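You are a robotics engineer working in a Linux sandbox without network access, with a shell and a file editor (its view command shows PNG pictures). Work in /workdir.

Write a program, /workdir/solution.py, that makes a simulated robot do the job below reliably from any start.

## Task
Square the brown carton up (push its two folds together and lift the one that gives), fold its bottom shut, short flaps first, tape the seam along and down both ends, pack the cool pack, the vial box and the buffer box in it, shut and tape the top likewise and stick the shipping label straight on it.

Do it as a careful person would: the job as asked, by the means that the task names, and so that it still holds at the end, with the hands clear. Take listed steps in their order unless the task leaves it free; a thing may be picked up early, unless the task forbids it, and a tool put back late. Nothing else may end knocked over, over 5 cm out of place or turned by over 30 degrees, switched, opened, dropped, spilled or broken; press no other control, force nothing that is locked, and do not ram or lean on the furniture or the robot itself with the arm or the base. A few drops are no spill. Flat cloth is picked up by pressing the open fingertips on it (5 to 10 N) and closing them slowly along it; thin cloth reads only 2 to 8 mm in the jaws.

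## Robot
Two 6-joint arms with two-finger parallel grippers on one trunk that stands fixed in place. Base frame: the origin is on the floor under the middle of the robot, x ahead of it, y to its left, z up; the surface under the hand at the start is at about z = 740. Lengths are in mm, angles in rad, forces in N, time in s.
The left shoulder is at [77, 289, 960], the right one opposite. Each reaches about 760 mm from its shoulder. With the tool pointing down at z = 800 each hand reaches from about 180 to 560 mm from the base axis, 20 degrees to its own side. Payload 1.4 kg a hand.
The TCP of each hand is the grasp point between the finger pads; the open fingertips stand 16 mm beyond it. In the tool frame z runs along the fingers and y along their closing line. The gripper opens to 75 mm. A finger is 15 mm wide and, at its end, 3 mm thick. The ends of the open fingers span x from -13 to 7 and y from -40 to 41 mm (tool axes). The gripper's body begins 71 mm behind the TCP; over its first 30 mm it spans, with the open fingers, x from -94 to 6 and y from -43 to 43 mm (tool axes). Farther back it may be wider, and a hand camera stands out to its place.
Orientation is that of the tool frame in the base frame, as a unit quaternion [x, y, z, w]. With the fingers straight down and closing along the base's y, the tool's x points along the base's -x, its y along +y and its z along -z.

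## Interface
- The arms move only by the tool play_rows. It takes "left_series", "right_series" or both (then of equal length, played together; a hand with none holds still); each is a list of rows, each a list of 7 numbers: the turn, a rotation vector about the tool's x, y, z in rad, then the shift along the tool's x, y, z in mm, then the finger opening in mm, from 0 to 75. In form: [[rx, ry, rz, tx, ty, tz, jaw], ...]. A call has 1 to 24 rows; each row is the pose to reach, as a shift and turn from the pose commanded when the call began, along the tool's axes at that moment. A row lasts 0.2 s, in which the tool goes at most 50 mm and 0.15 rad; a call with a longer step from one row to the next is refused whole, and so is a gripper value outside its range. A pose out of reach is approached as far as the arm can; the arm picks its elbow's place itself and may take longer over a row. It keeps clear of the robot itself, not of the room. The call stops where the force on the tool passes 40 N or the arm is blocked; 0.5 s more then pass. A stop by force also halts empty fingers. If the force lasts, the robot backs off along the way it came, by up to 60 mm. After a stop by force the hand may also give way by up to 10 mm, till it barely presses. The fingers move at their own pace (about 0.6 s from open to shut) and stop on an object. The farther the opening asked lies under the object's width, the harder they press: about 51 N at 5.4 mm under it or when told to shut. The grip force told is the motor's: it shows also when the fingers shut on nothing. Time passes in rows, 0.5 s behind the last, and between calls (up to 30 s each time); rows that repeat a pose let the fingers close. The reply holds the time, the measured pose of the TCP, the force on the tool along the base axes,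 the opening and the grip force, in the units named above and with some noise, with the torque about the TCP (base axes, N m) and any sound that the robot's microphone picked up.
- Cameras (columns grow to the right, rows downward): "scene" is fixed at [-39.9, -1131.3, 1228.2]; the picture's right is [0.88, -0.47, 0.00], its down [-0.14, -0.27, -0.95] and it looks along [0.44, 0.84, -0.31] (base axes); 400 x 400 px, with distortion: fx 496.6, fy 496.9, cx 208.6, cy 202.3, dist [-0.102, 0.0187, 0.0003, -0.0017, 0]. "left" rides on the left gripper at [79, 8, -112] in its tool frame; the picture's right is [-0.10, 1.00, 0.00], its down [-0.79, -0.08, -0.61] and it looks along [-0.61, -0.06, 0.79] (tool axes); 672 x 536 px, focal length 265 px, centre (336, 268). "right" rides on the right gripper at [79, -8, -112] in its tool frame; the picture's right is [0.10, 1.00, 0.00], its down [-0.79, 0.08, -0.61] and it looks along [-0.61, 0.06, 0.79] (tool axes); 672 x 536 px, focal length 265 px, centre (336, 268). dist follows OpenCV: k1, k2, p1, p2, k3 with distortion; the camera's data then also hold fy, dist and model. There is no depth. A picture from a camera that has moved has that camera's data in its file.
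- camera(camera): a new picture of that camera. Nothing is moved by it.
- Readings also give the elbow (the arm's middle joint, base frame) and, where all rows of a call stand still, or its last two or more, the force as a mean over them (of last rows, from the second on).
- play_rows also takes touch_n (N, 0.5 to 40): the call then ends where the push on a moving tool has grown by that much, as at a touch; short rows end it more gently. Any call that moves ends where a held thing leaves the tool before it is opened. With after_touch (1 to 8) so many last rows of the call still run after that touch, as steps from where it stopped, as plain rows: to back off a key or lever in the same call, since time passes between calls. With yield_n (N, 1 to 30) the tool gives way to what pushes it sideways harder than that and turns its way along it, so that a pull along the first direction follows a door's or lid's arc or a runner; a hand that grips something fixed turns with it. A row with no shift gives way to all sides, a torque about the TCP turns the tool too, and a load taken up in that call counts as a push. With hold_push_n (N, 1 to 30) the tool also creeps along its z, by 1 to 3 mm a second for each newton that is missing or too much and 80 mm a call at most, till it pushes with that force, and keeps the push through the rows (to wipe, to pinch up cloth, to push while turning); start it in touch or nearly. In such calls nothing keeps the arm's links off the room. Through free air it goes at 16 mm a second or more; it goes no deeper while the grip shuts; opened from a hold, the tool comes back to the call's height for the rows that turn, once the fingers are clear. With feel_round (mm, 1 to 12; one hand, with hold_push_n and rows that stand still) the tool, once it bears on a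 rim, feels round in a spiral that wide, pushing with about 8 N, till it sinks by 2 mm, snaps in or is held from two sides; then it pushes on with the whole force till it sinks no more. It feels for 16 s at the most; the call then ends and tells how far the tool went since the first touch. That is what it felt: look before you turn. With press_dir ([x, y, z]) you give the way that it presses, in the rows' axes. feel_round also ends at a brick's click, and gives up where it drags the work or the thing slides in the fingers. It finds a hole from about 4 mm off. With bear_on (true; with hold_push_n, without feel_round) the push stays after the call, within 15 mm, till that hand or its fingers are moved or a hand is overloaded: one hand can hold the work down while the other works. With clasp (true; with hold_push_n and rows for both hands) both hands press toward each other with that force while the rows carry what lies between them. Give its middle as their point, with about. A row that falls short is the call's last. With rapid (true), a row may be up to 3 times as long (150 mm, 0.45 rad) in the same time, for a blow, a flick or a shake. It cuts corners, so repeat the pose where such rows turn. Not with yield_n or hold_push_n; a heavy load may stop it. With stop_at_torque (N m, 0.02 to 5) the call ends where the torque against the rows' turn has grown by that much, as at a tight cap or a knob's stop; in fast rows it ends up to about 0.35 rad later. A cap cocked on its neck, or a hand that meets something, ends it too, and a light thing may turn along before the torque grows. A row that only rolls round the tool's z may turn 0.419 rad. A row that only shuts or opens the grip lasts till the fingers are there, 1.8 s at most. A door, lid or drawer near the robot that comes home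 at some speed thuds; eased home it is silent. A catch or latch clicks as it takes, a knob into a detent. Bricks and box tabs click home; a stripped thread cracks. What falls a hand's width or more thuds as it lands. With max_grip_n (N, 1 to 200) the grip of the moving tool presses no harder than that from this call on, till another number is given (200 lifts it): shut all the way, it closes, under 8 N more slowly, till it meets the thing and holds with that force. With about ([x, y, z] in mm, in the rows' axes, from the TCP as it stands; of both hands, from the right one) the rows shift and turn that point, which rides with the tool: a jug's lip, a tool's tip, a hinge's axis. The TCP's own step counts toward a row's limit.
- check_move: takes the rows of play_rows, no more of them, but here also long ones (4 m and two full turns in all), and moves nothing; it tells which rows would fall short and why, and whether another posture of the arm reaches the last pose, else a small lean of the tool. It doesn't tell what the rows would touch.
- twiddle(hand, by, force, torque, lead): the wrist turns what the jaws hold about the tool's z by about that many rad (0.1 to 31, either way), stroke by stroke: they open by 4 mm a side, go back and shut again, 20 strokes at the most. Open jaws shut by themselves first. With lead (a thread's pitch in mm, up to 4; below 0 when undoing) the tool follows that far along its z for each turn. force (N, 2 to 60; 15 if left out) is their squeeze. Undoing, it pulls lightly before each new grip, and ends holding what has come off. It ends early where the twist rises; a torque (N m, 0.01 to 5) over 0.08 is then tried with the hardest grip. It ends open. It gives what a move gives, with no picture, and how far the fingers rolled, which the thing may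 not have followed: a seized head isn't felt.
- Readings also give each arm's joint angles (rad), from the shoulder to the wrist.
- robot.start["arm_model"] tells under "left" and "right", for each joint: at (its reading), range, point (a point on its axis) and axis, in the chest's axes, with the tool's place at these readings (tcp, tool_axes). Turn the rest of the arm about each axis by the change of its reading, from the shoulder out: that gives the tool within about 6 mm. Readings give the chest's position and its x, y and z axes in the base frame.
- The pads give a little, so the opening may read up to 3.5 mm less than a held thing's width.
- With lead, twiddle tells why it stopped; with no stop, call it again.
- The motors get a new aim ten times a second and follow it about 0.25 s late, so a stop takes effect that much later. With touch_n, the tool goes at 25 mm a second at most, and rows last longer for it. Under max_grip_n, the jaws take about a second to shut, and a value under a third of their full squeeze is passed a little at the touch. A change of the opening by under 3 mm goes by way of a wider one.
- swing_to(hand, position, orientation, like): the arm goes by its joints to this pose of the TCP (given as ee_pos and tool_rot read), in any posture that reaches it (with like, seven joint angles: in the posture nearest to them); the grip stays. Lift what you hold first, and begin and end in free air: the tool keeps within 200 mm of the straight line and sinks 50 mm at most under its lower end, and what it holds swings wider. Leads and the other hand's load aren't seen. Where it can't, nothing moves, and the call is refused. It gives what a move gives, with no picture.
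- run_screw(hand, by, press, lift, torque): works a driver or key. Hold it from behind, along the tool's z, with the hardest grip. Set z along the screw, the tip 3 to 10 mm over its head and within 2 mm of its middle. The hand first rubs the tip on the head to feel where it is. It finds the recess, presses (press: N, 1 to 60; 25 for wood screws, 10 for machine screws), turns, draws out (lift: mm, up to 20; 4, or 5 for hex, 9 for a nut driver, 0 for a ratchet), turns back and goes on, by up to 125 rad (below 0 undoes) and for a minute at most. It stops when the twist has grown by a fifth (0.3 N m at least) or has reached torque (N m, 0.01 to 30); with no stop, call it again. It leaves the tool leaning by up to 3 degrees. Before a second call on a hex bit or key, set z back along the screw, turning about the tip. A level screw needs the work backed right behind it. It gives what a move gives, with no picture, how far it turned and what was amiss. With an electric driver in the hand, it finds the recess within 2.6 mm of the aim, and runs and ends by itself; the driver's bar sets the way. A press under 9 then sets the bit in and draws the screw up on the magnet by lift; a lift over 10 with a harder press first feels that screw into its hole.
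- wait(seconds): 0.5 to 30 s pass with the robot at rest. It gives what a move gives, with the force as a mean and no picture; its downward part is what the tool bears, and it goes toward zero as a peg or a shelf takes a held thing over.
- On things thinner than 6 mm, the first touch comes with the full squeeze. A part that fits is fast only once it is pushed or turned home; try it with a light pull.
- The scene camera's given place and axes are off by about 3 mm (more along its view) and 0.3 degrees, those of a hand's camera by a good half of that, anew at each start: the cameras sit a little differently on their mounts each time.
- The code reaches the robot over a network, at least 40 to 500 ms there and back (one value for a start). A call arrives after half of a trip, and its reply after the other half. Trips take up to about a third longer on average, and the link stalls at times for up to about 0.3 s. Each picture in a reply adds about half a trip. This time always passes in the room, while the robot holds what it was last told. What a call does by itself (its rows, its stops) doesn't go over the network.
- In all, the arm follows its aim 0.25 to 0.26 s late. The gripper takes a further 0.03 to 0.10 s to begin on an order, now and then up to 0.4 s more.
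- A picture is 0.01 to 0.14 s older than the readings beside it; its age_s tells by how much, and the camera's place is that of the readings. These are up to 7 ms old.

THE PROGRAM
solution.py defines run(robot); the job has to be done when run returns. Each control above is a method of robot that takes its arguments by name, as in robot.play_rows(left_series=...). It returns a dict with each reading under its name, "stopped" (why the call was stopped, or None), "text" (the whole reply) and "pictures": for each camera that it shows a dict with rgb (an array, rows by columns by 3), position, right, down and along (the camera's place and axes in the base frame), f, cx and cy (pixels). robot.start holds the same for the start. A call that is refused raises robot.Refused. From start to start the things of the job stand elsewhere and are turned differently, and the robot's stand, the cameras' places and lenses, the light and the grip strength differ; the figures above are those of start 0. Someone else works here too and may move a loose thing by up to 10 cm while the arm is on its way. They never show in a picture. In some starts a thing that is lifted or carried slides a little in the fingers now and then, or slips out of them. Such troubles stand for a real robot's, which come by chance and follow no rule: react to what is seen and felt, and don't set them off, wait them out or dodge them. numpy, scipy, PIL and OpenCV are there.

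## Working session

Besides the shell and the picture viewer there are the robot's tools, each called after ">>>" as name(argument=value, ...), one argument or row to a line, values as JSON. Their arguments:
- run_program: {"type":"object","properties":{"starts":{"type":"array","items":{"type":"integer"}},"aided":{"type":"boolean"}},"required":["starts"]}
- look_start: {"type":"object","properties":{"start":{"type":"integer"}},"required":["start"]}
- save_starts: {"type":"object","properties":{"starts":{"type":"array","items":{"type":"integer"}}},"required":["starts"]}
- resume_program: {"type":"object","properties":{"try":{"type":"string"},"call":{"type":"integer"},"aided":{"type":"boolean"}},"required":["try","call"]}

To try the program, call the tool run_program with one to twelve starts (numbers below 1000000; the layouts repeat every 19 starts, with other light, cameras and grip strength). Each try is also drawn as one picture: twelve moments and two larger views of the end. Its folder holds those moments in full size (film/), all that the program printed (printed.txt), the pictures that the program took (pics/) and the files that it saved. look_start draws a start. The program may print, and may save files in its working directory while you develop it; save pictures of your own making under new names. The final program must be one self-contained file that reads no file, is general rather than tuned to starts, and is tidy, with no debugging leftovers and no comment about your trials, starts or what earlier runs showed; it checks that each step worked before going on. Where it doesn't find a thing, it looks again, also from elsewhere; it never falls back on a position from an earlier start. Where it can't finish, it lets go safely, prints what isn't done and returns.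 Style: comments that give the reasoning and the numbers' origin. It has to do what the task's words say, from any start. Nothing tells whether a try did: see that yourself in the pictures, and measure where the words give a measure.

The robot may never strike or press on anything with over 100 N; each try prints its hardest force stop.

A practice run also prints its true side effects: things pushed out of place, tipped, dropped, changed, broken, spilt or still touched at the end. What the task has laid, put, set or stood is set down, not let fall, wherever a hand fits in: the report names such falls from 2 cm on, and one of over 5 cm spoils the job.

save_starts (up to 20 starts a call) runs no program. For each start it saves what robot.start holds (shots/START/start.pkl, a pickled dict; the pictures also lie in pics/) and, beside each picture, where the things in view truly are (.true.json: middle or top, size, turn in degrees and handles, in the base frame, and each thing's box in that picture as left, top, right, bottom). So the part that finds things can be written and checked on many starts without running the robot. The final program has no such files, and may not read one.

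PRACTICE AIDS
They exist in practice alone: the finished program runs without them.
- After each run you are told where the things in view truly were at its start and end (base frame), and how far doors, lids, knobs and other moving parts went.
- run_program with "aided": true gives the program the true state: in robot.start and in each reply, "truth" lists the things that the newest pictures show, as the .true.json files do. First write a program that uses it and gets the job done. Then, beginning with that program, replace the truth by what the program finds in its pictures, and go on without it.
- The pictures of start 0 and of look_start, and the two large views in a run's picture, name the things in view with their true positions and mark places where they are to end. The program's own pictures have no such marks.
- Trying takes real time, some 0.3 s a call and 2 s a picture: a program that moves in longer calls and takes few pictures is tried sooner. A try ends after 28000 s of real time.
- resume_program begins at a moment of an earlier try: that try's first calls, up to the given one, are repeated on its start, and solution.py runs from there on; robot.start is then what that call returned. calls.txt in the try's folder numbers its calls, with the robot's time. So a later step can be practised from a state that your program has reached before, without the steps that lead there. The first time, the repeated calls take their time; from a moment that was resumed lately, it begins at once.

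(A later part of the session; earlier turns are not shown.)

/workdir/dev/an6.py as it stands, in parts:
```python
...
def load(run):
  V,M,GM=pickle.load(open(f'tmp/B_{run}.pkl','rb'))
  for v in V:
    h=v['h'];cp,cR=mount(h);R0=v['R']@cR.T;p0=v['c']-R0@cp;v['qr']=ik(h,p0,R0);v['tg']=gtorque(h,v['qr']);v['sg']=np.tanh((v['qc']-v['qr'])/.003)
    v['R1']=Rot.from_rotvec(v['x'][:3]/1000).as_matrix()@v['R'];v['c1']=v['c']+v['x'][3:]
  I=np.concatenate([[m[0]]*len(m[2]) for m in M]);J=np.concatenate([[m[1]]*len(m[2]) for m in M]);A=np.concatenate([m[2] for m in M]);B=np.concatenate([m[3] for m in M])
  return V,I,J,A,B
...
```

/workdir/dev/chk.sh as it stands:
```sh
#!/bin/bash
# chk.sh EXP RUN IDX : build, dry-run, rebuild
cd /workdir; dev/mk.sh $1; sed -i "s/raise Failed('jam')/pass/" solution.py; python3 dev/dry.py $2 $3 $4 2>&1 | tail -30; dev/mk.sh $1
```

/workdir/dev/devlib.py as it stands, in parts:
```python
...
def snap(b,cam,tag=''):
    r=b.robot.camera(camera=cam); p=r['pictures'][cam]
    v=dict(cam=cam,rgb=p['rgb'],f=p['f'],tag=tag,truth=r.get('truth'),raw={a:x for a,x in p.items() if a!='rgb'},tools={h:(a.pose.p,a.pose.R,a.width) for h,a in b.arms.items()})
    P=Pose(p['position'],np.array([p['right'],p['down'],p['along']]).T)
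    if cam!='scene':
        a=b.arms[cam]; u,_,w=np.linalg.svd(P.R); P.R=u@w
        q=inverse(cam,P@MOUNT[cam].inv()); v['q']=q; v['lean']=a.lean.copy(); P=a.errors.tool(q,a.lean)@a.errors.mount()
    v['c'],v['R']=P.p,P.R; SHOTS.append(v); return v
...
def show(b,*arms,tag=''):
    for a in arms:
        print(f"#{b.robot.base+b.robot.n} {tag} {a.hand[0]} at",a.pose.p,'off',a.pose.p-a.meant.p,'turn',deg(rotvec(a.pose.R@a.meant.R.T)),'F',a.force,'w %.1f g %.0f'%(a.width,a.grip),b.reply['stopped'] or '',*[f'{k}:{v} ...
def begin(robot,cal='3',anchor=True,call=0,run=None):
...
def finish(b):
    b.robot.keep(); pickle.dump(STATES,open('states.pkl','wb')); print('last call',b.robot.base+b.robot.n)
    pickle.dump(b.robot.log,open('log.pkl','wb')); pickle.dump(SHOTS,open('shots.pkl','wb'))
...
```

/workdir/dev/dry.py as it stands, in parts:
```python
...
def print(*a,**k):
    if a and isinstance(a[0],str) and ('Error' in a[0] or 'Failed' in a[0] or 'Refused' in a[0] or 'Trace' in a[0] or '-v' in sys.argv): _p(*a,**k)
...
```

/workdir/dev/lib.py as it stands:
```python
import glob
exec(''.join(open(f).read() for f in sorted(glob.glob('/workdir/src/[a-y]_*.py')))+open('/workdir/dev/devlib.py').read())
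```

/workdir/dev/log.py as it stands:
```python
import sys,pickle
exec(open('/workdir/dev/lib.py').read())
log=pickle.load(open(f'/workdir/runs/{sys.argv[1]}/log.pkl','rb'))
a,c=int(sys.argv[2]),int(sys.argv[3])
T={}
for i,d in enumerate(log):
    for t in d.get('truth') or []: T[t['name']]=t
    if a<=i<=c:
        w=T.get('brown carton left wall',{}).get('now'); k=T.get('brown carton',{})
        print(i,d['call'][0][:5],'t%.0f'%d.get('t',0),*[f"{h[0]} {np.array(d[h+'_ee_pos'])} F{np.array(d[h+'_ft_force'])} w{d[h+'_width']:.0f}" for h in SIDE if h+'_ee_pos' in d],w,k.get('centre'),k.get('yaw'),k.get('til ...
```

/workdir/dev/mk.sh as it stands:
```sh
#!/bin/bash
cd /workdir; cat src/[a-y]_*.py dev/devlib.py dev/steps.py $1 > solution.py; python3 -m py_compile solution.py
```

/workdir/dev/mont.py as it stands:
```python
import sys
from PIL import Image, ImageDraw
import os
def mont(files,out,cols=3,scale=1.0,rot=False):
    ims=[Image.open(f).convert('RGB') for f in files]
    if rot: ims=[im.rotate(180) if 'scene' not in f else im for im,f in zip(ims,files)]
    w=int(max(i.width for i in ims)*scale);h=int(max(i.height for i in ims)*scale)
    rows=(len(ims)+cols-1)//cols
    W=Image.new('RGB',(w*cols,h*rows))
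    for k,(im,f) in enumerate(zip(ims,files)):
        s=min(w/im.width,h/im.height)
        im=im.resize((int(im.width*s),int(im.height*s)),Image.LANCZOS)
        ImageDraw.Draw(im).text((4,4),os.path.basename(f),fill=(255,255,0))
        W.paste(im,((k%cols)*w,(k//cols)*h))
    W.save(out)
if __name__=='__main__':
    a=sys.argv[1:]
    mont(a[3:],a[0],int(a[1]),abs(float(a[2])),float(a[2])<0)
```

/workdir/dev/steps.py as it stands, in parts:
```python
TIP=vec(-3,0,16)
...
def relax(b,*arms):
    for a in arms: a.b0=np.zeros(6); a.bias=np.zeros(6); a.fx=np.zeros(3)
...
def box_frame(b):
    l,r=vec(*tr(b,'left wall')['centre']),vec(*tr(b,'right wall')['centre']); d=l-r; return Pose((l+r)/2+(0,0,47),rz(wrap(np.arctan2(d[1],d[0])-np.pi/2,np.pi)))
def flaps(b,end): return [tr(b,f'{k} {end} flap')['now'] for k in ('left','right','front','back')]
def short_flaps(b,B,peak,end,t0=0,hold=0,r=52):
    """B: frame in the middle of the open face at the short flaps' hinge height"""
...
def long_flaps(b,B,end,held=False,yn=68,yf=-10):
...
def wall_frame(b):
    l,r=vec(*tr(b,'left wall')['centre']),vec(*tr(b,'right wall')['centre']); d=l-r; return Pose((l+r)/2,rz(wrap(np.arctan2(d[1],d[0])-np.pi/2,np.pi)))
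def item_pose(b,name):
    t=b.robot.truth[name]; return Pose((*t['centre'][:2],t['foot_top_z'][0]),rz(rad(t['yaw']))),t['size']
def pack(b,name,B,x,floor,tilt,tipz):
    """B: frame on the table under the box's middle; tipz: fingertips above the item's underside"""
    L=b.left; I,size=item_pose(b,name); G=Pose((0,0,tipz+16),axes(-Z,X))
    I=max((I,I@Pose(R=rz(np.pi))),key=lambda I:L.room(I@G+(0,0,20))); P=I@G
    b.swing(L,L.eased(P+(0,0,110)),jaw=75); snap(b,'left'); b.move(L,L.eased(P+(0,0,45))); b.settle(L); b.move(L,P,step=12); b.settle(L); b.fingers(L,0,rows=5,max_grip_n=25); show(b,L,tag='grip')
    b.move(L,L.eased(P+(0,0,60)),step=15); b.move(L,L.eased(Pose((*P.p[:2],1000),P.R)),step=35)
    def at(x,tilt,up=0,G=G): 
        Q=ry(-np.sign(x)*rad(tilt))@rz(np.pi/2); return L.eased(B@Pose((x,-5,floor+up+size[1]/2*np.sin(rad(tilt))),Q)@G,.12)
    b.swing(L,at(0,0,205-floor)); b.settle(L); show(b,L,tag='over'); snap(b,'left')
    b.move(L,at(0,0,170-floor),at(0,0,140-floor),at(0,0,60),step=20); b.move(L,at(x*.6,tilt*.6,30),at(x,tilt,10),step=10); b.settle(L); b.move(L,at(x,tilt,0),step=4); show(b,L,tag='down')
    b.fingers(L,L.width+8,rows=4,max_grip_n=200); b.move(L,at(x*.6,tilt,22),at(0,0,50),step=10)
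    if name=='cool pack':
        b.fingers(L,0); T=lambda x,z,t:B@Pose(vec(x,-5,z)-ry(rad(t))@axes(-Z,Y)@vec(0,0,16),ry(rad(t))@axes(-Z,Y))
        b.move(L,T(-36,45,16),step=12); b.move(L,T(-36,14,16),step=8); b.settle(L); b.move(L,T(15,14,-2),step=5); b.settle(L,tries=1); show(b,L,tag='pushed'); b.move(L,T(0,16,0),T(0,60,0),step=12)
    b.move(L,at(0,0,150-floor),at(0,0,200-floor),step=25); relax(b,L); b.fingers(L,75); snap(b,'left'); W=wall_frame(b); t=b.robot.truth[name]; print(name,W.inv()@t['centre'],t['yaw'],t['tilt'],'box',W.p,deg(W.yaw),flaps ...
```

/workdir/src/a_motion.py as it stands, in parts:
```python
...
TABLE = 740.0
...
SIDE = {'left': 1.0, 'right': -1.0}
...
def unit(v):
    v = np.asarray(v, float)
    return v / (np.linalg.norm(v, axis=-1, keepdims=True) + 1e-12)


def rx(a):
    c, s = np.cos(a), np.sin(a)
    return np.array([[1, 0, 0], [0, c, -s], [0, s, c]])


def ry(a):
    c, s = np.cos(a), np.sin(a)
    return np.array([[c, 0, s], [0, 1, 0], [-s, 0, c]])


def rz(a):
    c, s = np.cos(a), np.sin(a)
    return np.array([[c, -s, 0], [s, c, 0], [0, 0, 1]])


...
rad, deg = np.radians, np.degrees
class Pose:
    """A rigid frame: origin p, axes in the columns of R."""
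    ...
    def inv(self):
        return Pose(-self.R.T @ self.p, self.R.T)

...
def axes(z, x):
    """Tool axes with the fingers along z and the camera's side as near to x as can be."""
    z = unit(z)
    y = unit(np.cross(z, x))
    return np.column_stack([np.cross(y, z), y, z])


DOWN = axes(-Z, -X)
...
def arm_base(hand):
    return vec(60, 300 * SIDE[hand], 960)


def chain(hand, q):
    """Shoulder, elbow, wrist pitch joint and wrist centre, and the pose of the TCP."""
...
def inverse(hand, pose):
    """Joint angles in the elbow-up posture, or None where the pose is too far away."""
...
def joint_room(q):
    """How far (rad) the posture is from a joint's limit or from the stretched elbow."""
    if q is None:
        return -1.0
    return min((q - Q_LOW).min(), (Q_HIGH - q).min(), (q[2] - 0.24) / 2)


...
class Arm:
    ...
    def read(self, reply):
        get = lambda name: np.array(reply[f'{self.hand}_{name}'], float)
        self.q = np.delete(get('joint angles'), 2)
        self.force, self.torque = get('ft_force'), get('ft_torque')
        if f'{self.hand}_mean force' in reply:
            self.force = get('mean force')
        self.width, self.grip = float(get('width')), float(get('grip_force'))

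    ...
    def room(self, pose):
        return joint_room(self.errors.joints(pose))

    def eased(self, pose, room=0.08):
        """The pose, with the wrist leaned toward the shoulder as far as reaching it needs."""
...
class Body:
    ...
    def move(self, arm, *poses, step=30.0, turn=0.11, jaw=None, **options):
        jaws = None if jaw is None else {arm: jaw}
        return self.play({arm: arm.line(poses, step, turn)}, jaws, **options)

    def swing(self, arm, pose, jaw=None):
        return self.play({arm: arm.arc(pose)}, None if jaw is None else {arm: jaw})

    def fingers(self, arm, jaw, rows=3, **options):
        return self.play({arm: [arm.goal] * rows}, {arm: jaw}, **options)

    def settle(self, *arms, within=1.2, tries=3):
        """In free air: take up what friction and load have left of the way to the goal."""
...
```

View /workdir/tmp/m.png

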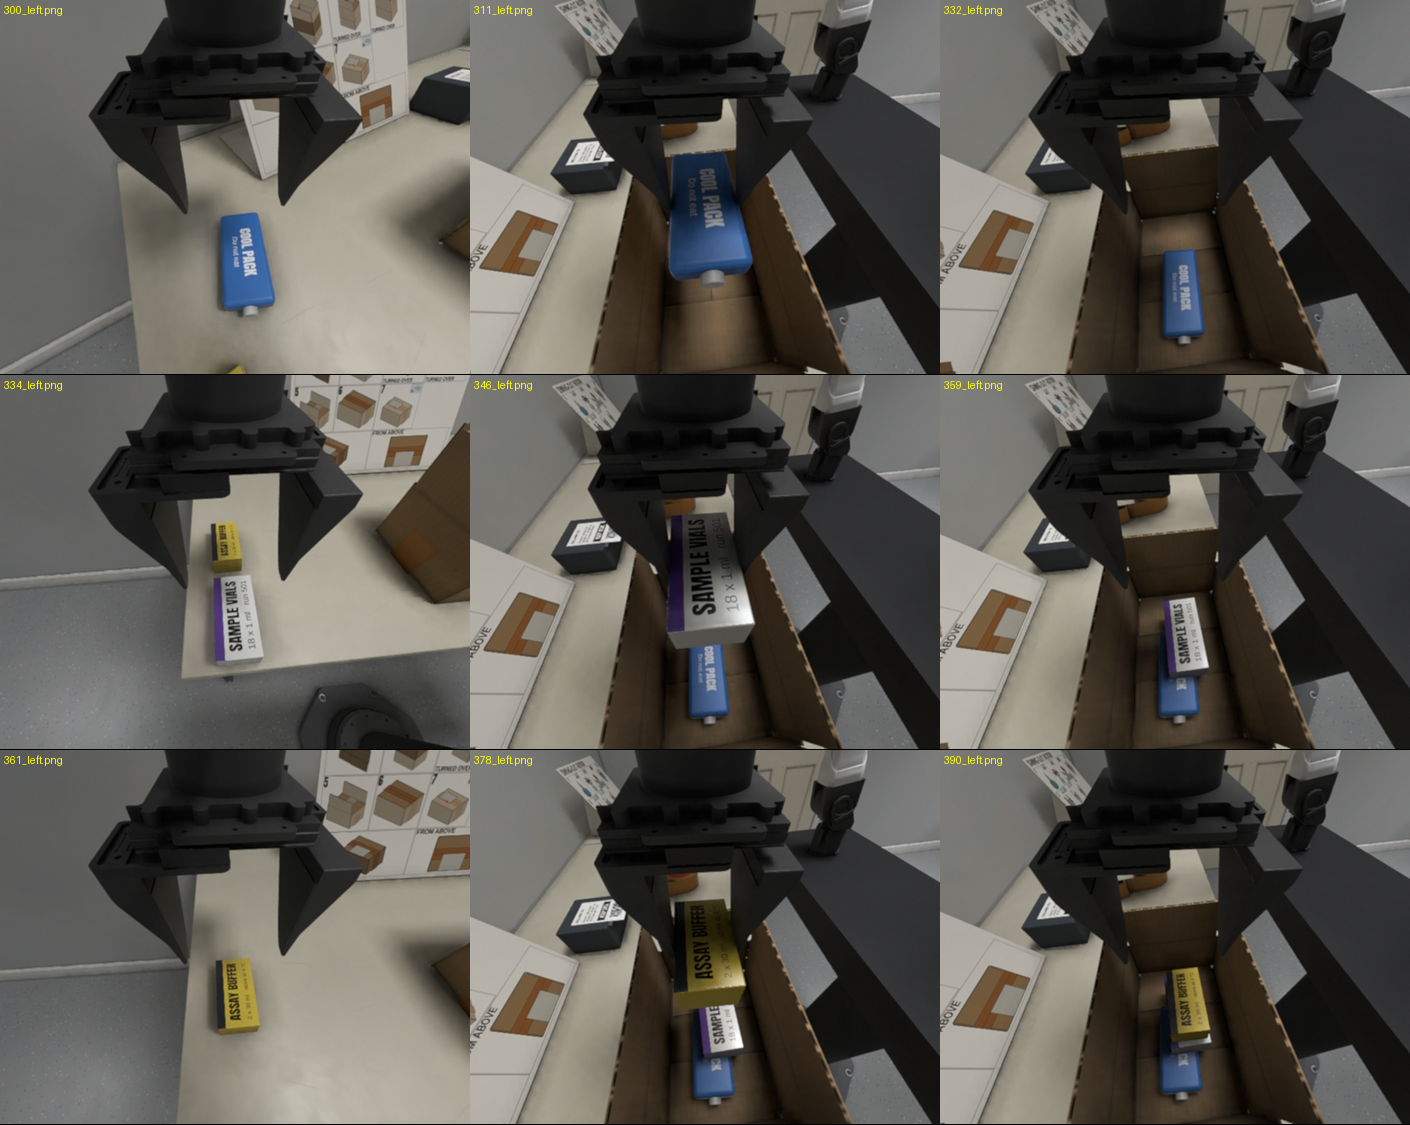

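```bash
cd /workdir; ls runs/062_start7/film; sed -n '270,284p' runs/062_start7/calls.txt | tr '\n' ';'; python dev/log.py 062_start7 38 57 | cut -c1-62,108-260; python dev/mont.py tmp/m.png 4 -1 runs/062_start7/film/0[2-9]*
```

```text
00_277s.png
01_292s.png
02_325s.png
03_342s.png
04_384s.png
05_407s.png
06_453s.png
07_470s.png
08_520s.png
09_548s.png
10_609s.png
11_640s.png
270 529.8 s play_rows;271 531.1 s play_rows;272 533.3 s play_rows;273 535.3 s play_rows;274 537.1 s play_rows;275 538.7 s play_rows;276 540.3 s play_rows;277 541.5 s play_rows;278 542.7 s play_rows;279 543.9 s play_rows;280 546.7 s play_rows;281 547.9 s play_rows;282 549.9 s play_rows;283 552.0 s play_rows;284 553.6 s play_rows;38 play_ t524 l [369.   29.8 832.2] F[1.1 0.2 0.8] w55 r [ 331[298.0, 44.0, 792.0] 90.0 90 
39 play_ t526 l [370.4  28.7 785.6] F[ 0.7 -0.6  3.1] w55 r [ .2 [298.0, 44.0, 792.0] 90.0 90 
40 play_ t527 l [371.7  30.9 784. ] F[ 1.5 -2.   5. ] w55 r [ .2 [298.0, 44.0, 792.0] 90.0 90 
41 play_ t529 l [371.5  31.  784. ] F[-0.7 -0.4  3.6] w55 r [ .2 [298.0, 44.0, 792.0] 90.0 90 
42 play_ t530 l [371.4  30.7 783.9] F[ 2.  -2.1  5. ] w55 r [ .2 [298.0, 44.0, 792.0] 90.0 90 
43 play_ t531 l [371.2  30.4 783.1] F[ 2.2 -3.  10.5] w55 r [ .2 [298.0, 44.0, 792.0] 90.0 90 
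44 play_ t533 l [371.   30.2 784.5] F[-0.7  0.1 -0.1] w63 r [ .2 [298.0, 44.0, 792.0] 90.0 90 
45 play_ t535 l [371.7  32.3 817.3] F[-1.   0.4 -2.7] w63 r [ .2 [298.0, 44.0, 792.0] 90.0 90 
46 play_ t537 l [372.2  31.2 819. ] F[ 1.2 -1.8 -1.3] w0 r [ 32 [298.0, 44.0, 792.0] 90.0 90 
47 play_ t539 l [342.   27.4 802. ] F[-2.3  0.   0. ] w0 r [ 32 [298.0, 44.0, 792.0] 90.0 90 
48 play_ t540 l [354.2  17.1 790.4] F[-2.   1.7  7.4] w0 r [ 32 [298.0, 41.0, 796.0] 91.0 91 
49 play_ t542 l [353.3  15.6 788. ] F[-0.8  0.  12.9] w0 r [ 32 [297.0, 41.0, 794.0] 91.0 90 
50 play_ t543 l [352.2  17.4 784.2] F[-3.9  3.4 16.3] w0 r [ 32 [298.0, 42.0, 793.0] 91.0 90 
51 play_ t544 l [351.8  18.7 779.9] F[-1.9  0.7 17.7] w0 r [ 32 [298.0, 43.0, 793.0] 90.0 90 
52 play_ t547 l [357.   22.2 783.5] F[ 0.2 -8.  28.2] w0 r [ 32 [299.0, 44.0, 792.0] 90.0 90 
53 play_ t548 l [361.5  30.3 778.6] F[-6.8 -7.5 35.6] w0 r [ 32 [299.0, 44.0, 792.0] 90.0 90 
54 play_ t550 l [366.8  42.7 787.6] F[-2.8 -1.9 13.2] w0 r [ 32 [299.0, 44.0, 792.0] 90.0 90 
55 play_ t552 l [376.1  57.5 893.3] F[ 4.2 -3.4 -1.5] w0 r [ 32 [299.0, 44.0, 792.0] 90.0 90 
56 play_ t554 l [375.   35.  968.7] F[-0.9  1.5 -3.5] w75 r [ .2 [299.0, 44.0, 792.0] 90.0 90 
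57 camer t0 89.2 [299.0, 44.0, 792.0] 90.0 90 
```

View /workdir/tmp/m.png

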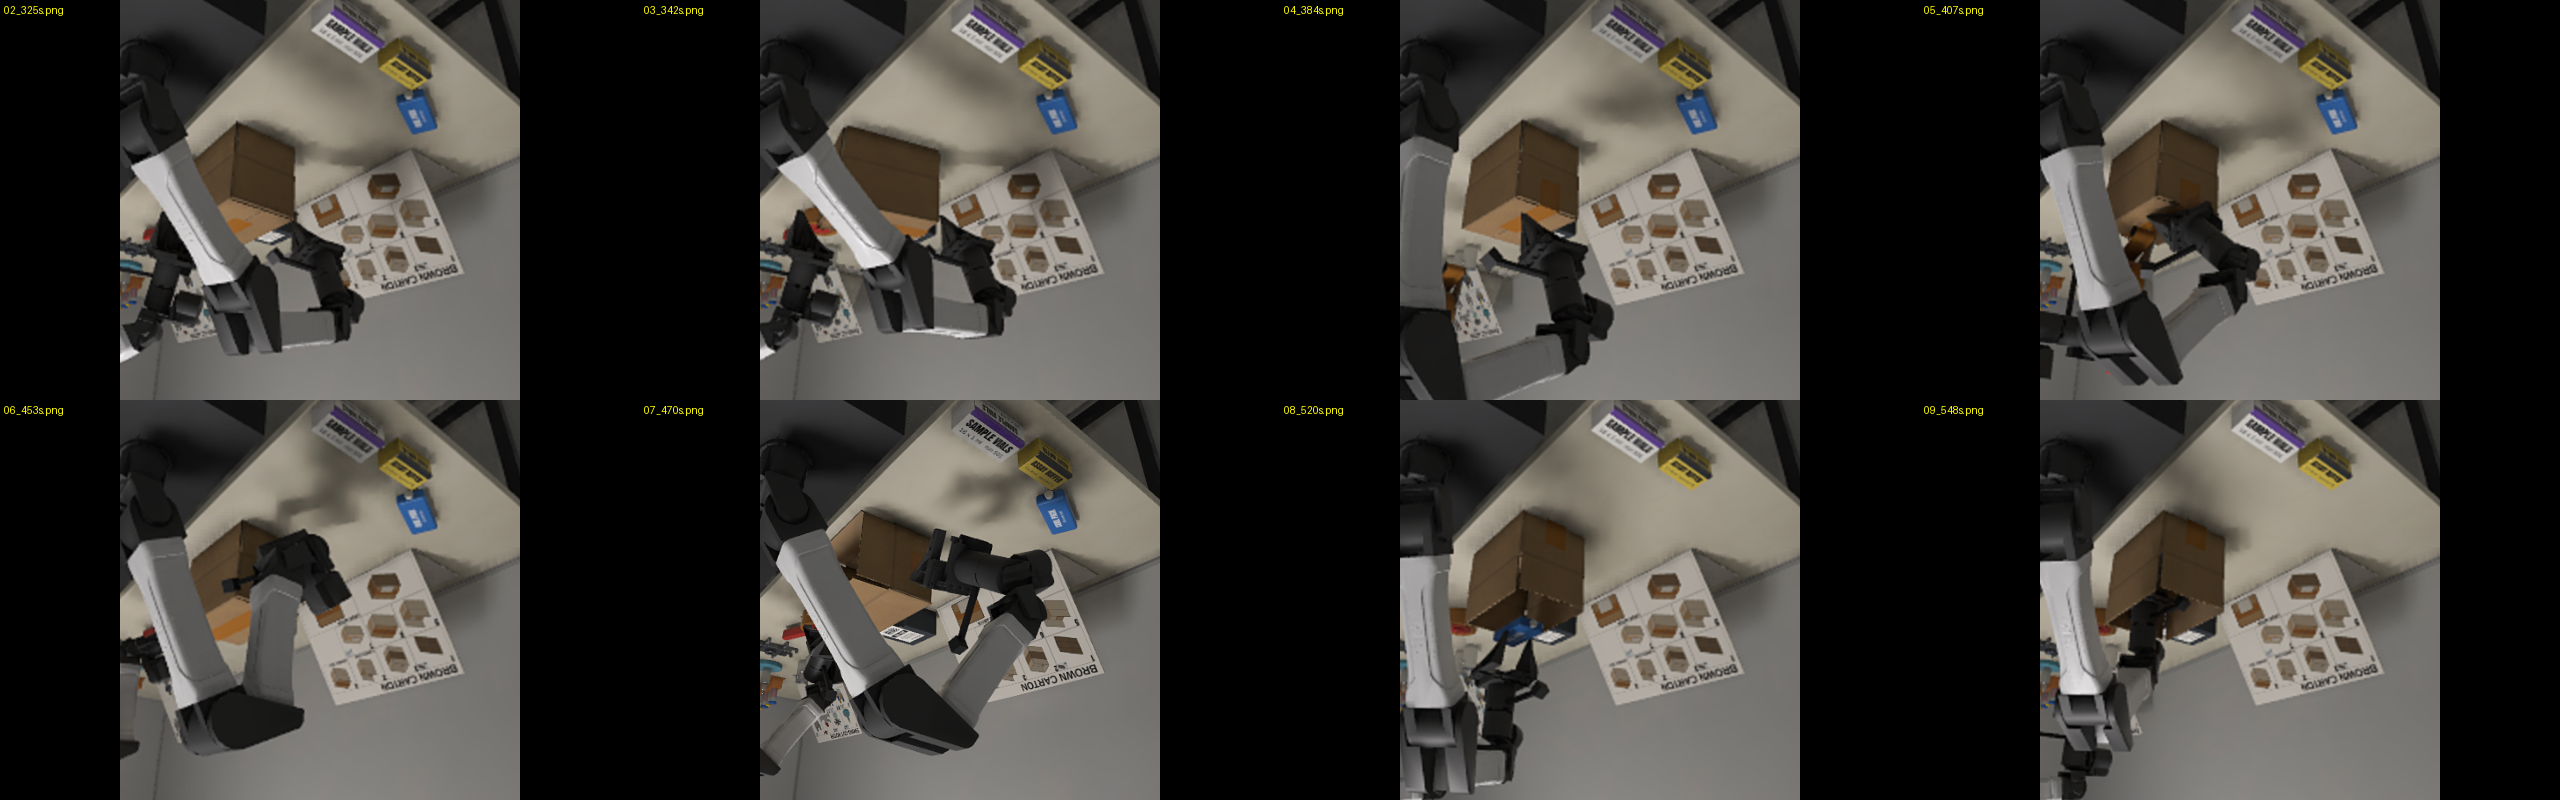

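```bash
cd /workdir; cat > tmp/s5.py <<'E'
exec(open('/workdir/dev/lib.py').read())
ims=[]
for st,h in ((5,'right'),(0,'right'),(3,'left')):
    S=pickle.load(open(f'/workdir/shots/{st}/start.pkl','rb')); p=S['pictures']['scene']
    Rm=np.array([p['right'],p['down'],p['along']]); K=np.array([[p['f'],0,p['cx']],[0,p.get('fy',p['f']),p['cy']],[0,0,1]])
    def pr(P): return cv2.projectPoints((np.atleast_2d(P)-p['position'])@Rm.T,np.zeros(3),np.zeros(3),K,np.array(p.get('dist',np.zeros(5)),float))[0][:,0]
    q=np.delete(S[h+'_joint angles'],2); (Sh,E,W4,W5),T=chain(h,q); ax=(rz(-SIDE[h]*q[0])@ry(q[1:4].sum()))[:,0]; ax=ax*np.sign(ax@(W5-arm_base(h)))
    c=pr(W5)[0]; s=4; x0,y0=c-(60,45)
    im=cv2.warpAffine((255*(p['rgb']/255)**.5).astype(np.uint8),np.array([[s,0,-s*(x0-.5)-.5],[0,s,-s*(y0-.5)-.5]]),(520,640),flags=cv2.INTER_CUBIC)
    f=lambda P:np.round((pr(P)-(x0,y0)+.5)*s).astype(np.int32)
    u=unit(W5-W4); v=np.cross(ax,u); a=np.linspace(0,2*np.pi,30)[:,None]
    for d in (35,85): cv2.polylines(im,[f(W5+d*ax+29*(np.cos(a)*u+np.sin(a)*v))],1,(255,0,0),1)
    for z in (-90,-130,-166): cv2.polylines(im,[f(T@np.c_[-44+32*np.cos(a),32*np.sin(a),z+0*a])],1,(0,255,0),1)
    for P in (W4,W5,T@TIP if 0 else T@(0,0,16),T@(79,8*SIDE[h],-112),T@(-94,0,-71)): cv2.circle(im,tuple(map(int,f(P)[0])),3,(255,255,0),-1)
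    ims.append(im)
cv2.imwrite('/workdir/tmp/m.png',np.hstack(ims)[...,::-1])
E
python tmp/s5.py
```

```text
(no output)
```

View /workdir/tmp/m.png

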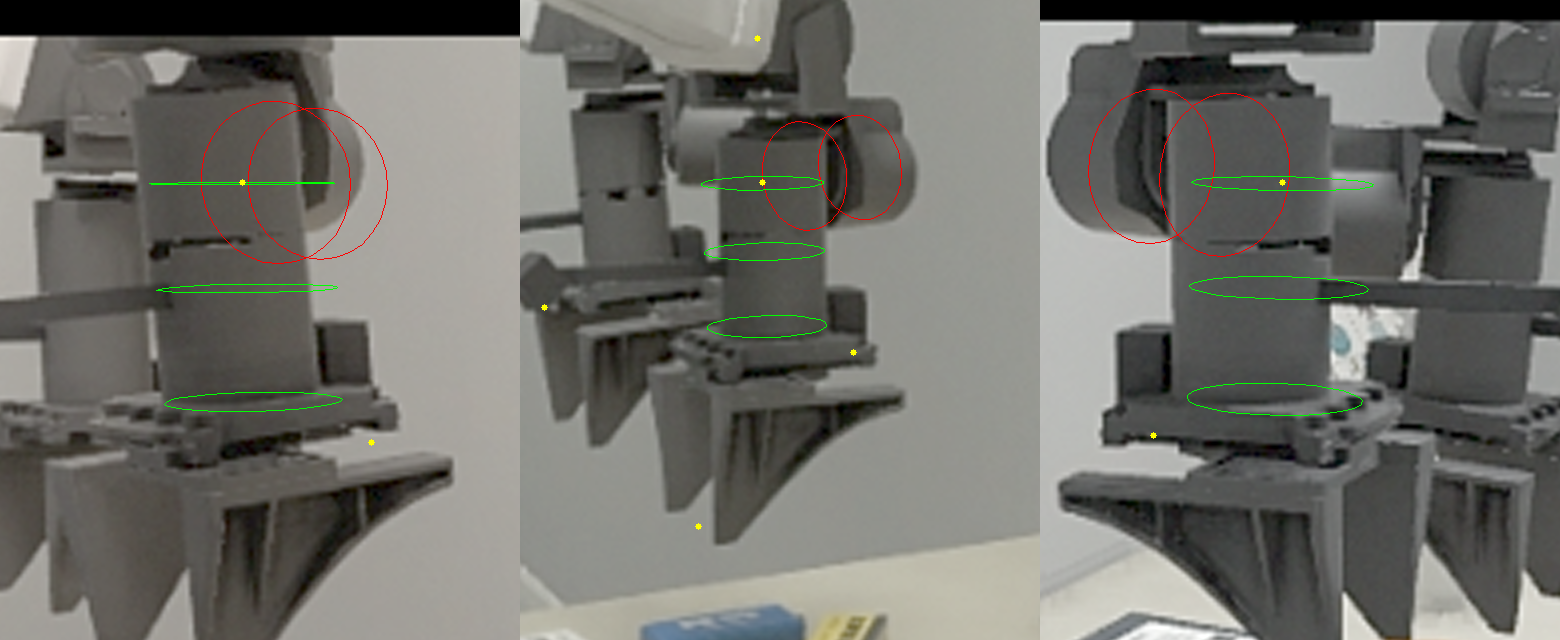

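```bash
cd /workdir; cat > tmp/s6.py <<'E'
exec(open('/workdir/dev/lib.py').read()); exec(open('/workdir/dev/steps.py').read())
def cloud(hand,T,jaw):
    q=inverse(hand,T); P=[]
    for z in np.arange(16,-67,-8.2):
        k=(16-z)/82
        for x in (-10-80*k,6):
            for s in (-1,1): P.append((x,s*(jaw/2+3+30*k),z))
    P+=[(x,y,z) for x in (-94,6) for y in (-48,48) for z in (-71,-85)]
    a=np.arange(16)*np.pi/8
    P+=[(-44+30*np.cos(t),30*np.sin(t),z) for t in a for z in range(-90,-200,-10)]
    cam=[(x,y+8,z) for x in (70,100) for y in (-16,16) for z in (-105,-120,-135)]
    (S,E,W4,W5),_=chain(hand,q); ax=(rz(-SIDE[hand]*q[0])@ry(q[1:4].sum()))[:,0]; ax=ax*np.sign(ax@(W5-arm_base(hand))); u=unit(W5-W4); v=np.cross(ax,u)
    H=[W5+d*ax+30*(np.cos(t)*u+np.sin(t)*v) for t in a for d in range(35,90,6)]
    return T@np.array(P),T@np.array(cam),np.array(H),joint_room(q)
def clear(B,P):
    P=B.inv()@P; dx=75-abs(P[:,0]); dy=110-abs(P[:,1])
    f=lambda d,top:np.where(P[:,2]<top,d,np.hypot(np.maximum(np.maximum(d,-d-3.5),0),P[:,2]-top))
    return min(f(dx,180).min(),f(dy,177).min())
for c,yaw in (((380,45),0),((370,100),0),((380,45),-15)):
  B=Pose((*c,TABLE),rz(rad(yaw)))
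  for name,w,floor,tipz,xs in (('pack',55,7,11,(33,38)),('vial',52,7,26,(-19,-23)),('vial+6',52,13,26,(-19,-23)),('buf',46,47,15,(-16,)),('push',-8,0,20,(0,14))):
    for x in xs:
      best=(-99,)
      for t in range(-24,25,2):
        for y in (-9,-6,-3,0,3):
          for le in (0,-4,4):
            Q=ry(-rad(t))@rx(-rad(le))@rz(np.pi/2); T=B@Pose((x,y,floor+max(w,0)/2*abs(np.sin(rad(t)))),Q)@Pose((0,0,tipz+16),axes(-Z,X))
            A,C,H,r=cloud('left',T,w+6 if w>0 else 0); g=[clear(B,p) for p in (A,C,H)]; m=min(g[0],g[1]+3,g[2])
            if m>best[0]: best=(m,t,y,le,*g,T.p[2])
      print(c,yaw,name,x,np.round(best).astype(int))
E
time python tmp/s6.py
```

```text
Traceback (most recent call last):
  File "/workdir/tmp/s6.py", line 28, in <module>
    A,C,H,r=cloud('left',T,w+6 if w>0 else 0); g=[clear(B,p) for p in (A,C,H)]; m=min(g[0],g[1]+3,g[2])
            ~~~~~^^^^^^^^^^^^^^^^^^^^^^^^^^^^
  File "/workdir/tmp/s6.py", line 12, in cloud
    (S,E,W4,W5),_=chain(hand,q); ax=(rz(-SIDE[hand]*q[0])@ry(q[1:4].sum()))[:,0]; ax=ax*np.sign(ax@(W5-arm_base(hand))); u=unit(W5-W4); v=np.cross(ax,u)
                  ~~~~~^^^^^^^^
  File "<string>", line 116, in chain
TypeError: 'NoneType' object is not subscriptable

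real	0m1.413s
user	0m1.194s
sys	0m0.136s
```

```bash
cd /workdir; sed -i "s/^            A,C,H,r=cloud/            if joint_room(inverse('left',T))<.1: continue\n            A,C,H,r=cloud/" tmp/s6.py; time python tmp/s6.py
```

```text
(380, 45) 0 pack 33 [ 12  20   0   0  14  10  12 782]
(380, 45) 0 pack 38 [ 10  22  -3   0  10  13  11 782]
(380, 45) 0 vial -19 [  6  -6  -9   4   6   7   9 791]
(380, 45) 0 vial -23 [  6  -8  -9   4   6   7   6 792]
(380, 45) 0 vial+6 -19 [ 10  -8  -9   4  10   8  10 798]
(380, 45) 0 vial+6 -23 [  8 -10  -9   4  10   8   8 799]
(380, 45) 0 buf -16 [ 14  -8   0   0  14  11  27 821]
(380, 45) 0 push 0 [ 10   6  -9   4  14   7  10 776]
(380, 45) 0 push 14 [ 10   8  -9   4  15   7  11 776]
(370, 100) 0 pack 33 [ 13  20   0   0  14  10  15 782]
(370, 100) 0 pack 38 [ 10  22  -3   0  10  13  14 782]
(370, 100) 0 vial -19 [  6  -6  -9   4   6   7   6 791]
(370, 100) 0 vial -23 [  3  -8  -9   4   6   7   3 792]
(370, 100) 0 vial+6 -19 [  9  -8  -9   4  10   8   9 798]
(370, 100) 0 vial+6 -23 [  7 -10  -9   4  10   8   7 799]
(370, 100) 0 buf -16 [ 14  -8   0   0  14  11  26 821]
(370, 100) 0 push 0 [ 10   6  -9   4  14   7  11 776]
(370, 100) 0 push 14 [ 10   8  -9   4  15   7  13 776]
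(380, 45) -15 pack 33 [ 13  20   0   0  14  10  22 782]
(380, 45) -15 pack 38 [ 10  22   0   0  10  10  23 782]
(380, 45) -15 vial -19 [  4  -6  -6   4   6   4   4 791]
(380, 45) -15 vial -23 [  2  -8  -9   4   6   7   2 792]
(380, 45) -15 vial+6 -19 [  8  -8  -9   4  10   8   8 798]
(380, 45) -15 vial+6 -23 [  6 -10  -9   4  10   8   6 799]
(380, 45) -15 buf -16 [ 14  -8   0   0  14  11  26 821]
(380, 45) -15 push 0 [ 11   6   0   0  15  10  11 776]
(380, 45) -15 push 14 [ 13  12   0   0  16  10  13 775]
real	1m1.258s
user	0m58.411s
sys	0m0.140s
```

```bash
cd /workdir; grep -h "peak" runs/0[2-4]*/printed.txt | cut -c1-200 | head -40; grep -n "short_flaps(" dev/e1[3-8].py | cut -c1-260
```

```text
peak [123.5, 124.1, 0.3, 0.0] rest [75.3, 75.8, 0.2, 0.0]
peak [126.7, 126.5, 0.2, 0.0] rest [77.1, 77.0, 0.2, 0.0]
peak [126.1, 125.8, 0.2, 0.0] rest [77.1, 77.0, 0.2, 0.0]
peak [124.9, 128.0, 0.2, 0.0] rest [77.1, 78.0, 0.2, 0.0]
peak [125.5, 128.1, 0.2, 0.0] rest [77.4, 78.5, 0.2, 0.0]
peak [145.6, 146.2, 0.2, 0.0] rest [89.7, 90.8, 0.2, 0.0]
dev/e14.py:7:            short_flaps(b,box_frame(b),peak,'bottom',min(min(flaps(b,'bottom')[:2]),69),hold)
dev/e16.py:4:        snap(b,'scene'); short_flaps(b,box_frame(b),152,'bottom',hold=15); print(b.robot.n); long_flaps(b,box_frame(b),'bottom'); snap(b,'scene'); snap(b,'right'); snap(b,'left')
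```

```bash
cd /workdir; python - <<'E'
s=open('dev/steps.py').read()
i=s.index('def pack(')
s=s[:i]+'''def pack(b,name,B,x,y,floor,tilt,lean,tipz):
    """B: frame on the table under the box's middle; tipz: fingertips above the item's underside"""
    L=b.left; I,size=item_pose(b,name); G=Pose((0,0,tipz+16),axes(-Z,X))
    I=max((I,I@Pose(R=rz(np.pi))),key=lambda I:L.room(I@G+(0,0,20))); P=I@G
    b.swing(L,L.eased(P+(0,0,110)),jaw=75); b.move(L,L.eased(P+(0,0,45))); b.settle(L); b.move(L,P,step=12); b.settle(L); b.fingers(L,0,rows=5,max_grip_n=25); G=I.inv()@L.pose
    b.move(L,L.eased(P+(0,0,60)),step=15); b.move(L,L.eased(Pose((*P.p[:2],1000),P.R)),step=35)
    def at(k,up=0):
        Q=ry(-rad(tilt*k))@rx(-rad(lean*k))@rz(np.pi/2); return L.eased(B@Pose((x*k,y,floor+up+size[1]/2*abs(np.sin(rad(tilt*k)))),Q)@G,.12)
    b.swing(L,at(0,205-floor)); b.move(L,at(0,170-floor),at(0,140-floor),at(.2,115-floor),step=20); b.settle(L); show(b,L,tag='over')
    b.move(L,at(.6,45),at(.9,20),at(1,8),at(1,0),step=8); show(b,L,tag='down')
    b.fingers(L,L.width+6,rows=4,max_grip_n=200); b.move(L,at(.9,20),at(.6,45),at(.2,115-floor),step=12)
    b.move(L,at(0,150-floor),at(0,200-floor),step=25); relax(b,L); b.fingers(L,75); snap(b,'left'); W=wall_frame(b); t=b.robot.truth[name]; print(name,W.inv()@t['centre'],t['yaw'],t['tilt'],'box',W.p,deg(W.yaw),flaps(b,'top'))
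'''
open('dev/steps.py','w').write(s)
E
cat > dev/e32.py <<'E'
def run(robot):
    b=begin(robot,'7',call=252,run='062_start7');L,R=b.left,b.right; MEMO['end']='top'
    try:
        for name,*a in (('cool pack',37,-2,7,21,0,11),('vial box',-21,-7,11,-9,4,26),('buffer box',-18,-2,48,-8,0,16)):
            W=wall_frame(b); pack(b,name,Pose((*W.p[:2],TABLE),W.R),*a); print('call',b.robot.base+b.robot.n)
        b.swing(L,Pose((330,330,1000),DOWN)); snap(b,'scene')
        short_flaps(b,box_frame(b),103,'top'); print('call',b.robot.base+b.robot.n); snap(b,'scene')
        long_flaps(b,box_frame(b),'top',held=True); print('call',b.robot.base+b.robot.n); snap(b,'scene')
    except Exception as e: print(repr(e))
    finish(b)
E
dev/chk.sh dev/e32.py 062_start7 24
```

```text
dry ok, t=203
```

>>> resume_program(
  try="062_start7",
  call=252,
  aided=true,
)

```text
start 7: the program ran to its end; ended at 702 s after 108 calls; force stops 0; side effects: sample carton front top is still touched; sample carton back top is still touched; picture: runs/063_start7/film.png
truly, at the start (base frame, mm): brown carton middle [415.0, 75.0, 742.0], turned -90.0 degrees; cool pack middle [554.0, 380.0, 752.0], turned 157.0 degrees; brown carton inside top [370.0, 75.0, 818.0], turned -90.0 degrees; vial box middle [370.0, 260.0, 760.0], turned -2.0 degrees; buffer box middle [502.0, 255.0, 758.0], turned -47.0 degrees; shipping label middle [600.0, -225.0, 815.0], turned -90.0 degrees; brown carton back bottom flap middle [326.0, -75.0, 751.0], turned to 0.0 degrees (shut 90.0, open 0.0); brown carton left bottom flap middle [330.0, 110.0, 748.0], turned to 0.0 degrees (shut 90.0, open 0.0); brown carton back wall middle [415.0, -75.0, 751.0], turned to 178.0 degrees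 (shut 90.0, open 0.0); brown carton front bottom flap middle [326.0, 75.0, 742.0], turned to 0.0 degrees (shut 90.0, open 0.0); brown carton left wall middle [415.0, 110.0, 748.0], turned to 2.0 degrees (shut 90.0, open 0.0); brown carton back top flap middle [504.0, -75.0, 751.0], turned to 0.0 degrees (shut 90.0, open 0.0); brown carton left top flap middle [500.0, 110.0, 748.0], turned to 0.0 degrees (shut 90.0, open 0.0); brown carton front top flap middle [504.0, 75.0, 742.0], turned to 0.0 degrees (shut 90.0, open 0.0); red tape gun middle [439.0, -351.0, 769.0], turned 10.0 degrees; label feeder middle [626.0, -225.0, 777.0], turned -90.0 degrees
truly, at the end (base frame, mm): brown carton middle [310.0, 42.0, 792.0], turned 89.0 degrees; cool pack middle [417.0, 37.0, 759.0], turned 89.0 degrees; brown carton inside top [387.0, 40.0, 748.0], turned 89.0 degrees; vial box middle [363.0, 33.0, 767.0], turned -91.0 degrees; buffer box middle [370.0, 38.0, 805.0], turned -91.0 degrees; shipping label middle [600.0, -225.0, 815.0], turned -90.0 degrees; brown carton front top flap middle [348.0, 41.0, 843.0], turned to 90.3 degrees (shut 90.0, open 0.0); brown carton right top flap middle [389.0, 115.0, 839.0], turned to 90.0 degrees (shut 90.0, open 0.0); brown carton right wall middle [389.0, 153.0, 792.0], turned to 89.2 degrees (shut 90.0, open 0.0); brown carton back top flap middle [426.0, 41.0, 844.0], turned to 88.9 degrees (shut 90.0, open 0.0); brown carton left top flap middle [385.0, -32.0, 839.0], turned to 90.0 degrees (shut 90.0, open 0.0); brown carton right bottom flap middle [389.0, 115.0, 745.0], turned to 89.7 degrees (shut 90.0, open 0.0); brown carton front bottom flap middle [348.0, 41.0, 742.0], turned to 90.0 degrees (shut 90.0, open 0.0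); brown carton left wall middle [385.0, -70.0, 792.0], turned to 89.2 degrees (shut 90.0, open 0.0); brown carton back wall middle [464.0, 41.0, 792.0], turned to 90.8 degrees (shut 90.0, open 0.0); brown carton back bottom flap middle [426.0, 41.0, 742.0], turned to 90.0 degrees (shut 90.0, open 0.0)
truly, parts that move: brown carton back bottom flap turns from 90 (shut) to 0 (open) degrees: 0 at the start, 0 to 90.5 on the way, 90 at the end; brown carton left bottom flap turns from 90 (shut) to 0 (open) degrees: 0 at the start, 0 to 93.5 on the way, 89.7 at the end; brown carton back wall turns from 90 (shut) to 0 (open) degrees: 178 at the start, 90.8 to 178 on the way, 90.8 at the end; brown carton front bottom flap turns from 90 (shut) to 0 (open) degrees: 0 at the start, 0 to 90.5 on the way, 90 at the end; brown carton left wall turns from 90 (shut) to 0 (open) degrees: 2 at the start, 2 to 89.3 on the way, 89.2 at the end; brown carton back top flap turns from 90 (shut) to 0 (open) degrees: 0 at the start, -2.6 to 89 on the way, 88.9 at the end; brown carton left top flap turns from 90 (shut) to 0 (open) degrees: 0 at the start, 0 to 101.5 on the way, 90 at the end; brown carton front top flap turns from 90 (shut) to 0 (open) degrees: 0 at the start, 0 to 90.3 on the way, 90.3 at the end
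#269 over l at [380.9  40.7 888.6] off [-0.6  0.8  0.2] turn [ 0.  -0.1  0.2] F [ 3.8 -2.8  0.2] w 54.8 g 21 
#270 down l at [400.6  42.2 788. ] off [-1.7  2.6  1.5] turn [0.1 0.5 0.7] F [-0.3  1.4  1.5] w 54.8 g 20 
cool pack [ 30.5  -3.9 -33. ] 90.0 0 box [376.5  45.  792. ] -0.25578303073927355 [0.0, -0.0, 1.0, -0.8]
call 275
#290 over l at [372.1  41.6 895.5] off [ 0.9 -0.5  1.5] turn [-0.3 -0.1  0.2] F [-1.5  1.1 -3.1] w 51.0 g 21 
#291 down l at [358.2  43.5 793.4] off [-1.1 -0.6  0.7] turn [-0.2 -0.3 -0.2] F [ 0.3 -0.1  0.8] w 51.0 g 21 
vial box [-24.5  -9.1 -25. ] -90.0 0 box [376.5  45.  792. ] -0.25578303073927355 [0.0, -0.0, 1.0, -0.8]
call 296
#311 over l at [375.   45.8 888.5] off [1.2 1.6 1.6] turn [0.2 0.  0.3] F [-1.5  2.  -2.3] w 45.9 g 21 
#312 down l at [364.9  44.7 823.1] off [1.8 0.7 1.1] turn [ 0.  -0.2 -0. ] F [ 1.2 -1.3  1.8] w 45.9 g 23 
buffer box [-17.5  -3.1  13. ] -90.0 0 box [376.5  45.  792. ] -0.25578303073927355 [0.0, -0.0, 1.0, -0.8]
call 317
peak [100.8, 100.8, 1.0, -0.8] rest [52.6, 52.5, 1.0, -0.7]
call 328
#336 [101.4, 88.0, 1.0, -0.7] 89.2 [376.5  45.  839. ] -0.3 r at [360.1 101.  853.8] off [ 1.1 -0.5 14.5] turn [ 0.8  1.  -0.6] F [ 1.3 -2.6 19.1] w 0.0 g 40 
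touch [101.3, 87.7, 2.8, -0.7] 89.2 [376.5  45.  839. ] -0.3
#342 44.0 [101.5, 86.5, 34.6, -0.7] 89.2 [376.5  45.  839. ] -0.3[array([ 3. , -2.7,  0. ])] l at [310.2  92.4 908.7] off [-11.7   1.7   5.6] turn [0.1 4.2 0.7] F [-13.2   4.8  11.4] w 0.3 g 44 
bar out [86.9, 85.3, 41.6, -0.7] 89.2 [378.   41.5 839. ] -2.6
touch [86.8, 85.2, 40.6, -2.6] 89.2 [387.  41. 839.] -1.0
#353 44.0 [86.8, 87.4, 40.9, 48.0] 89.2 [387.   41.5 839. ] -1.0[array([-2.9, -2. ,  0. ])] r at [409.   51.2 896.6] off [-4.3  1.6 -1.7] turn [ 0.9 -0.2  0. ] F [ 0.8 -0.4  8.5] w 0.0 g 40 
#356 76.0 [89.1, 89.3, 74.1, 82.2] 89.2 [387.  41. 839.] -1.0[array([-0., -1.,  0.]), array([-3.2, -2.2,  0. ])] l at [350.2  89.2 872.1] off [ 6.3 -2.7 -0.9] turn [-0.3 -1.2 -0.1] F [-4.2  0.   5.2] w 0.3 g 44 
#356 76.0 [89.1, 89.3, 74.1, 82.2] 89.2 [387.  41. 839.] -1.0[array([-0., -1.,  0.]), array([-3.2, -2.2,  0. ])] r at [394.1  49.9 862.4] off [ 2.7  0.2 -1.1] turn [ 1.  -0.7 -0.3] F [3.5 1.  7.4] w 0.0 g 40 
[90.0, 90.0, 90.3, 89.0] 89.2 [387.   41.5 839. ] -1.0
#359 [90.0, 90.0, 90.3, 88.9] 89.2 [387.   41.5 839. ] -1.0 l at [341.4  95.6 857.3] off [-5.1  1.1 -1.2] turn [1.1 2.7 0.1] F [-4.2 -0.1 17. ] w 0.3 g 44 
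call 359
last call 360
```

```bash
cd /workdir; python - <<'E'
import cv2
im=cv2.imread('runs/063_start7/film.png'); cv2.imwrite('tmp/m.png',im[600:])
E
cat > tmp/s7.py <<'E'
exec(open('/workdir/dev/lib.py').read()); exec(open('/workdir/dev/steps.py').read())
import json
for s in range(19):
    T={}
    for f in glob.glob(f'/workdir/shots/{s}/pics/*.true.json'):
        d=json.load(open(f)); d=d if isinstance(d,list) else d.get('things',d)
        for t in d: T[t['name']]=t
    l=T.get('shipping label'); g=T.get('red tape gun'); f=T.get('label feeder')
    if not l: print(s,'none',f and (f['centre'],f['yaw'])); continue
    F=Pose(l['centre'],rz(rad(l['yaw']+90))); o=[]
    for sx in (1,-1):
        for pitch in (0,15):
            o.append('%.2f'%joint_room(inverse('right',F@Pose((-57,0,0),ry(rad(pitch))@axes(X,sx*Y)))))
    print(s,l['centre'],l['yaw'],f and F.inv()@f['centre'],o,'gun',g and (F.inv()@g['centre'],g['yaw']))
for sx in (1,-1):
  for az in (90,60,0):
    print(sx,az,['%.2f'%joint_room(inverse('right',Pose((370,-15,850),rz(rad(az))@ry(rad(p))@axes(X,sx*Y)))) for p in (10,20,30,45,60)])
E
python tmp/s7.py
```

```text
0 [686.0, -386.0, 815.0] -78.0 None ['0.16', '0.62', '0.00', '0.37'] gun None
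1 [612.0, -324.0, 815.0] -90.0 None ['-0.27', '0.17', '-0.30', '0.14'] gun None
2 [550.0, -225.0, 815.0] -90.0 None ['-0.56', '-0.09', '-0.46', '0.03'] gun None
3 [600.0, -325.0, 815.0] -90.0 [ 26.   0. -38.] ['-0.32', '0.13', '-0.35', '0.10'] gun (array([-161., -126.,  -46.]), 10.0)
4 [559.0, -269.0, 815.0] -93.0 None ['-0.54', '-0.07', '-0.46', '0.02'] gun None
5 [650.0, -275.0, 815.0] -90.0 None ['-0.15', '0.27', '-0.13', '0.30'] gun None
6 [538.0, -436.0, 815.0] -101.0 None ['-0.49', '-0.01', '-0.55', '-0.08'] gun (array([-181.3, -120.8,  -46. ]), 0.0)
7 [600.0, -225.0, 815.0] -90.0 [ 26.   0. -38.] ['-0.34', '0.10', '-0.26', '0.19'] gun (array([-161., -126.,  -46.]), 10.0)
8 [642.0, -241.0, 815.0] -82.0 None ['-0.15', '0.28', '-0.17', '0.25'] gun (array([-218.1,   -6.7,  -46. ]), 12.0)
9 [600.0, -295.0, 815.0] -101.0 None ['-0.37', '0.08', '-0.25', '0.22'] gun (array([-198.1, -118. ,  -46. ]), 5.0)
10 [700.0, -329.0, 815.0] -106.0 None ['0.02', '0.42', '0.13', '0.56'] gun None
11 [546.0, -297.0, 815.0] -112.0 [ 26.   -0.3 -38. ] ['-0.57', '-0.05', '-0.33', '0.23'] gun (array([-153., -174.,  -46.]), 5.0)
12 [635.0, -395.0, 815.0] -101.0 None ['-0.18', '0.25', '-0.16', '0.26'] gun None
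13 [697.0, -350.0, 815.0] -123.0 [ 26.6  -0.6 -38. ] ['0.07', '0.29', '0.30', '0.66'] gun (array([-144.3, -165.2,  -46. ]), 8.0)
14 [493.0, -216.0, 815.0] -111.0 [ 25.6   0.2 -38. ] ['-0.69', '-0.03', '-0.35', '0.39'] gun None
15 [568.0, -421.0, 815.0] -88.0 [ 26.    0.1 -38. ] ['-0.28', '0.21', '-0.44', '0.03'] gun None
16 [680.0, -328.0, 815.0] -94.0 None ['-0.04', '0.38', '-0.02', '0.39'] gun (array([-193.6,  -98.7,  -46. ]), 14.0)
17 [538.0, -459.0, 815.0] -87.0 None ['-0.28', '0.26', '-0.50', '0.01'] gun None
18 [596.0, -311.0, 815.0] -57.0 None ['0.01', '0.59', '-0.26', '0.20'] gun (array([-199.2,   69.7,  -46. ]), 4.0)
1 90 ['0.34', '0.45', '0.60', '0.82', '0.74']
1 60 ['-0.01', '0.40', '0.59', '0.77', '0.89']
1 0 ['0.10', '-0.00', '-0.14', '-0.24', '-0.26']
-1 90 ['0.12', '-0.13', '-0.27', '-0.36', '-0.36']
-1 60 ['-0.22', '0.21', '0.33', '0.29', '0.27']
-1 0 ['0.42', '0.52', '0.65', '0.86', '0.77']
```

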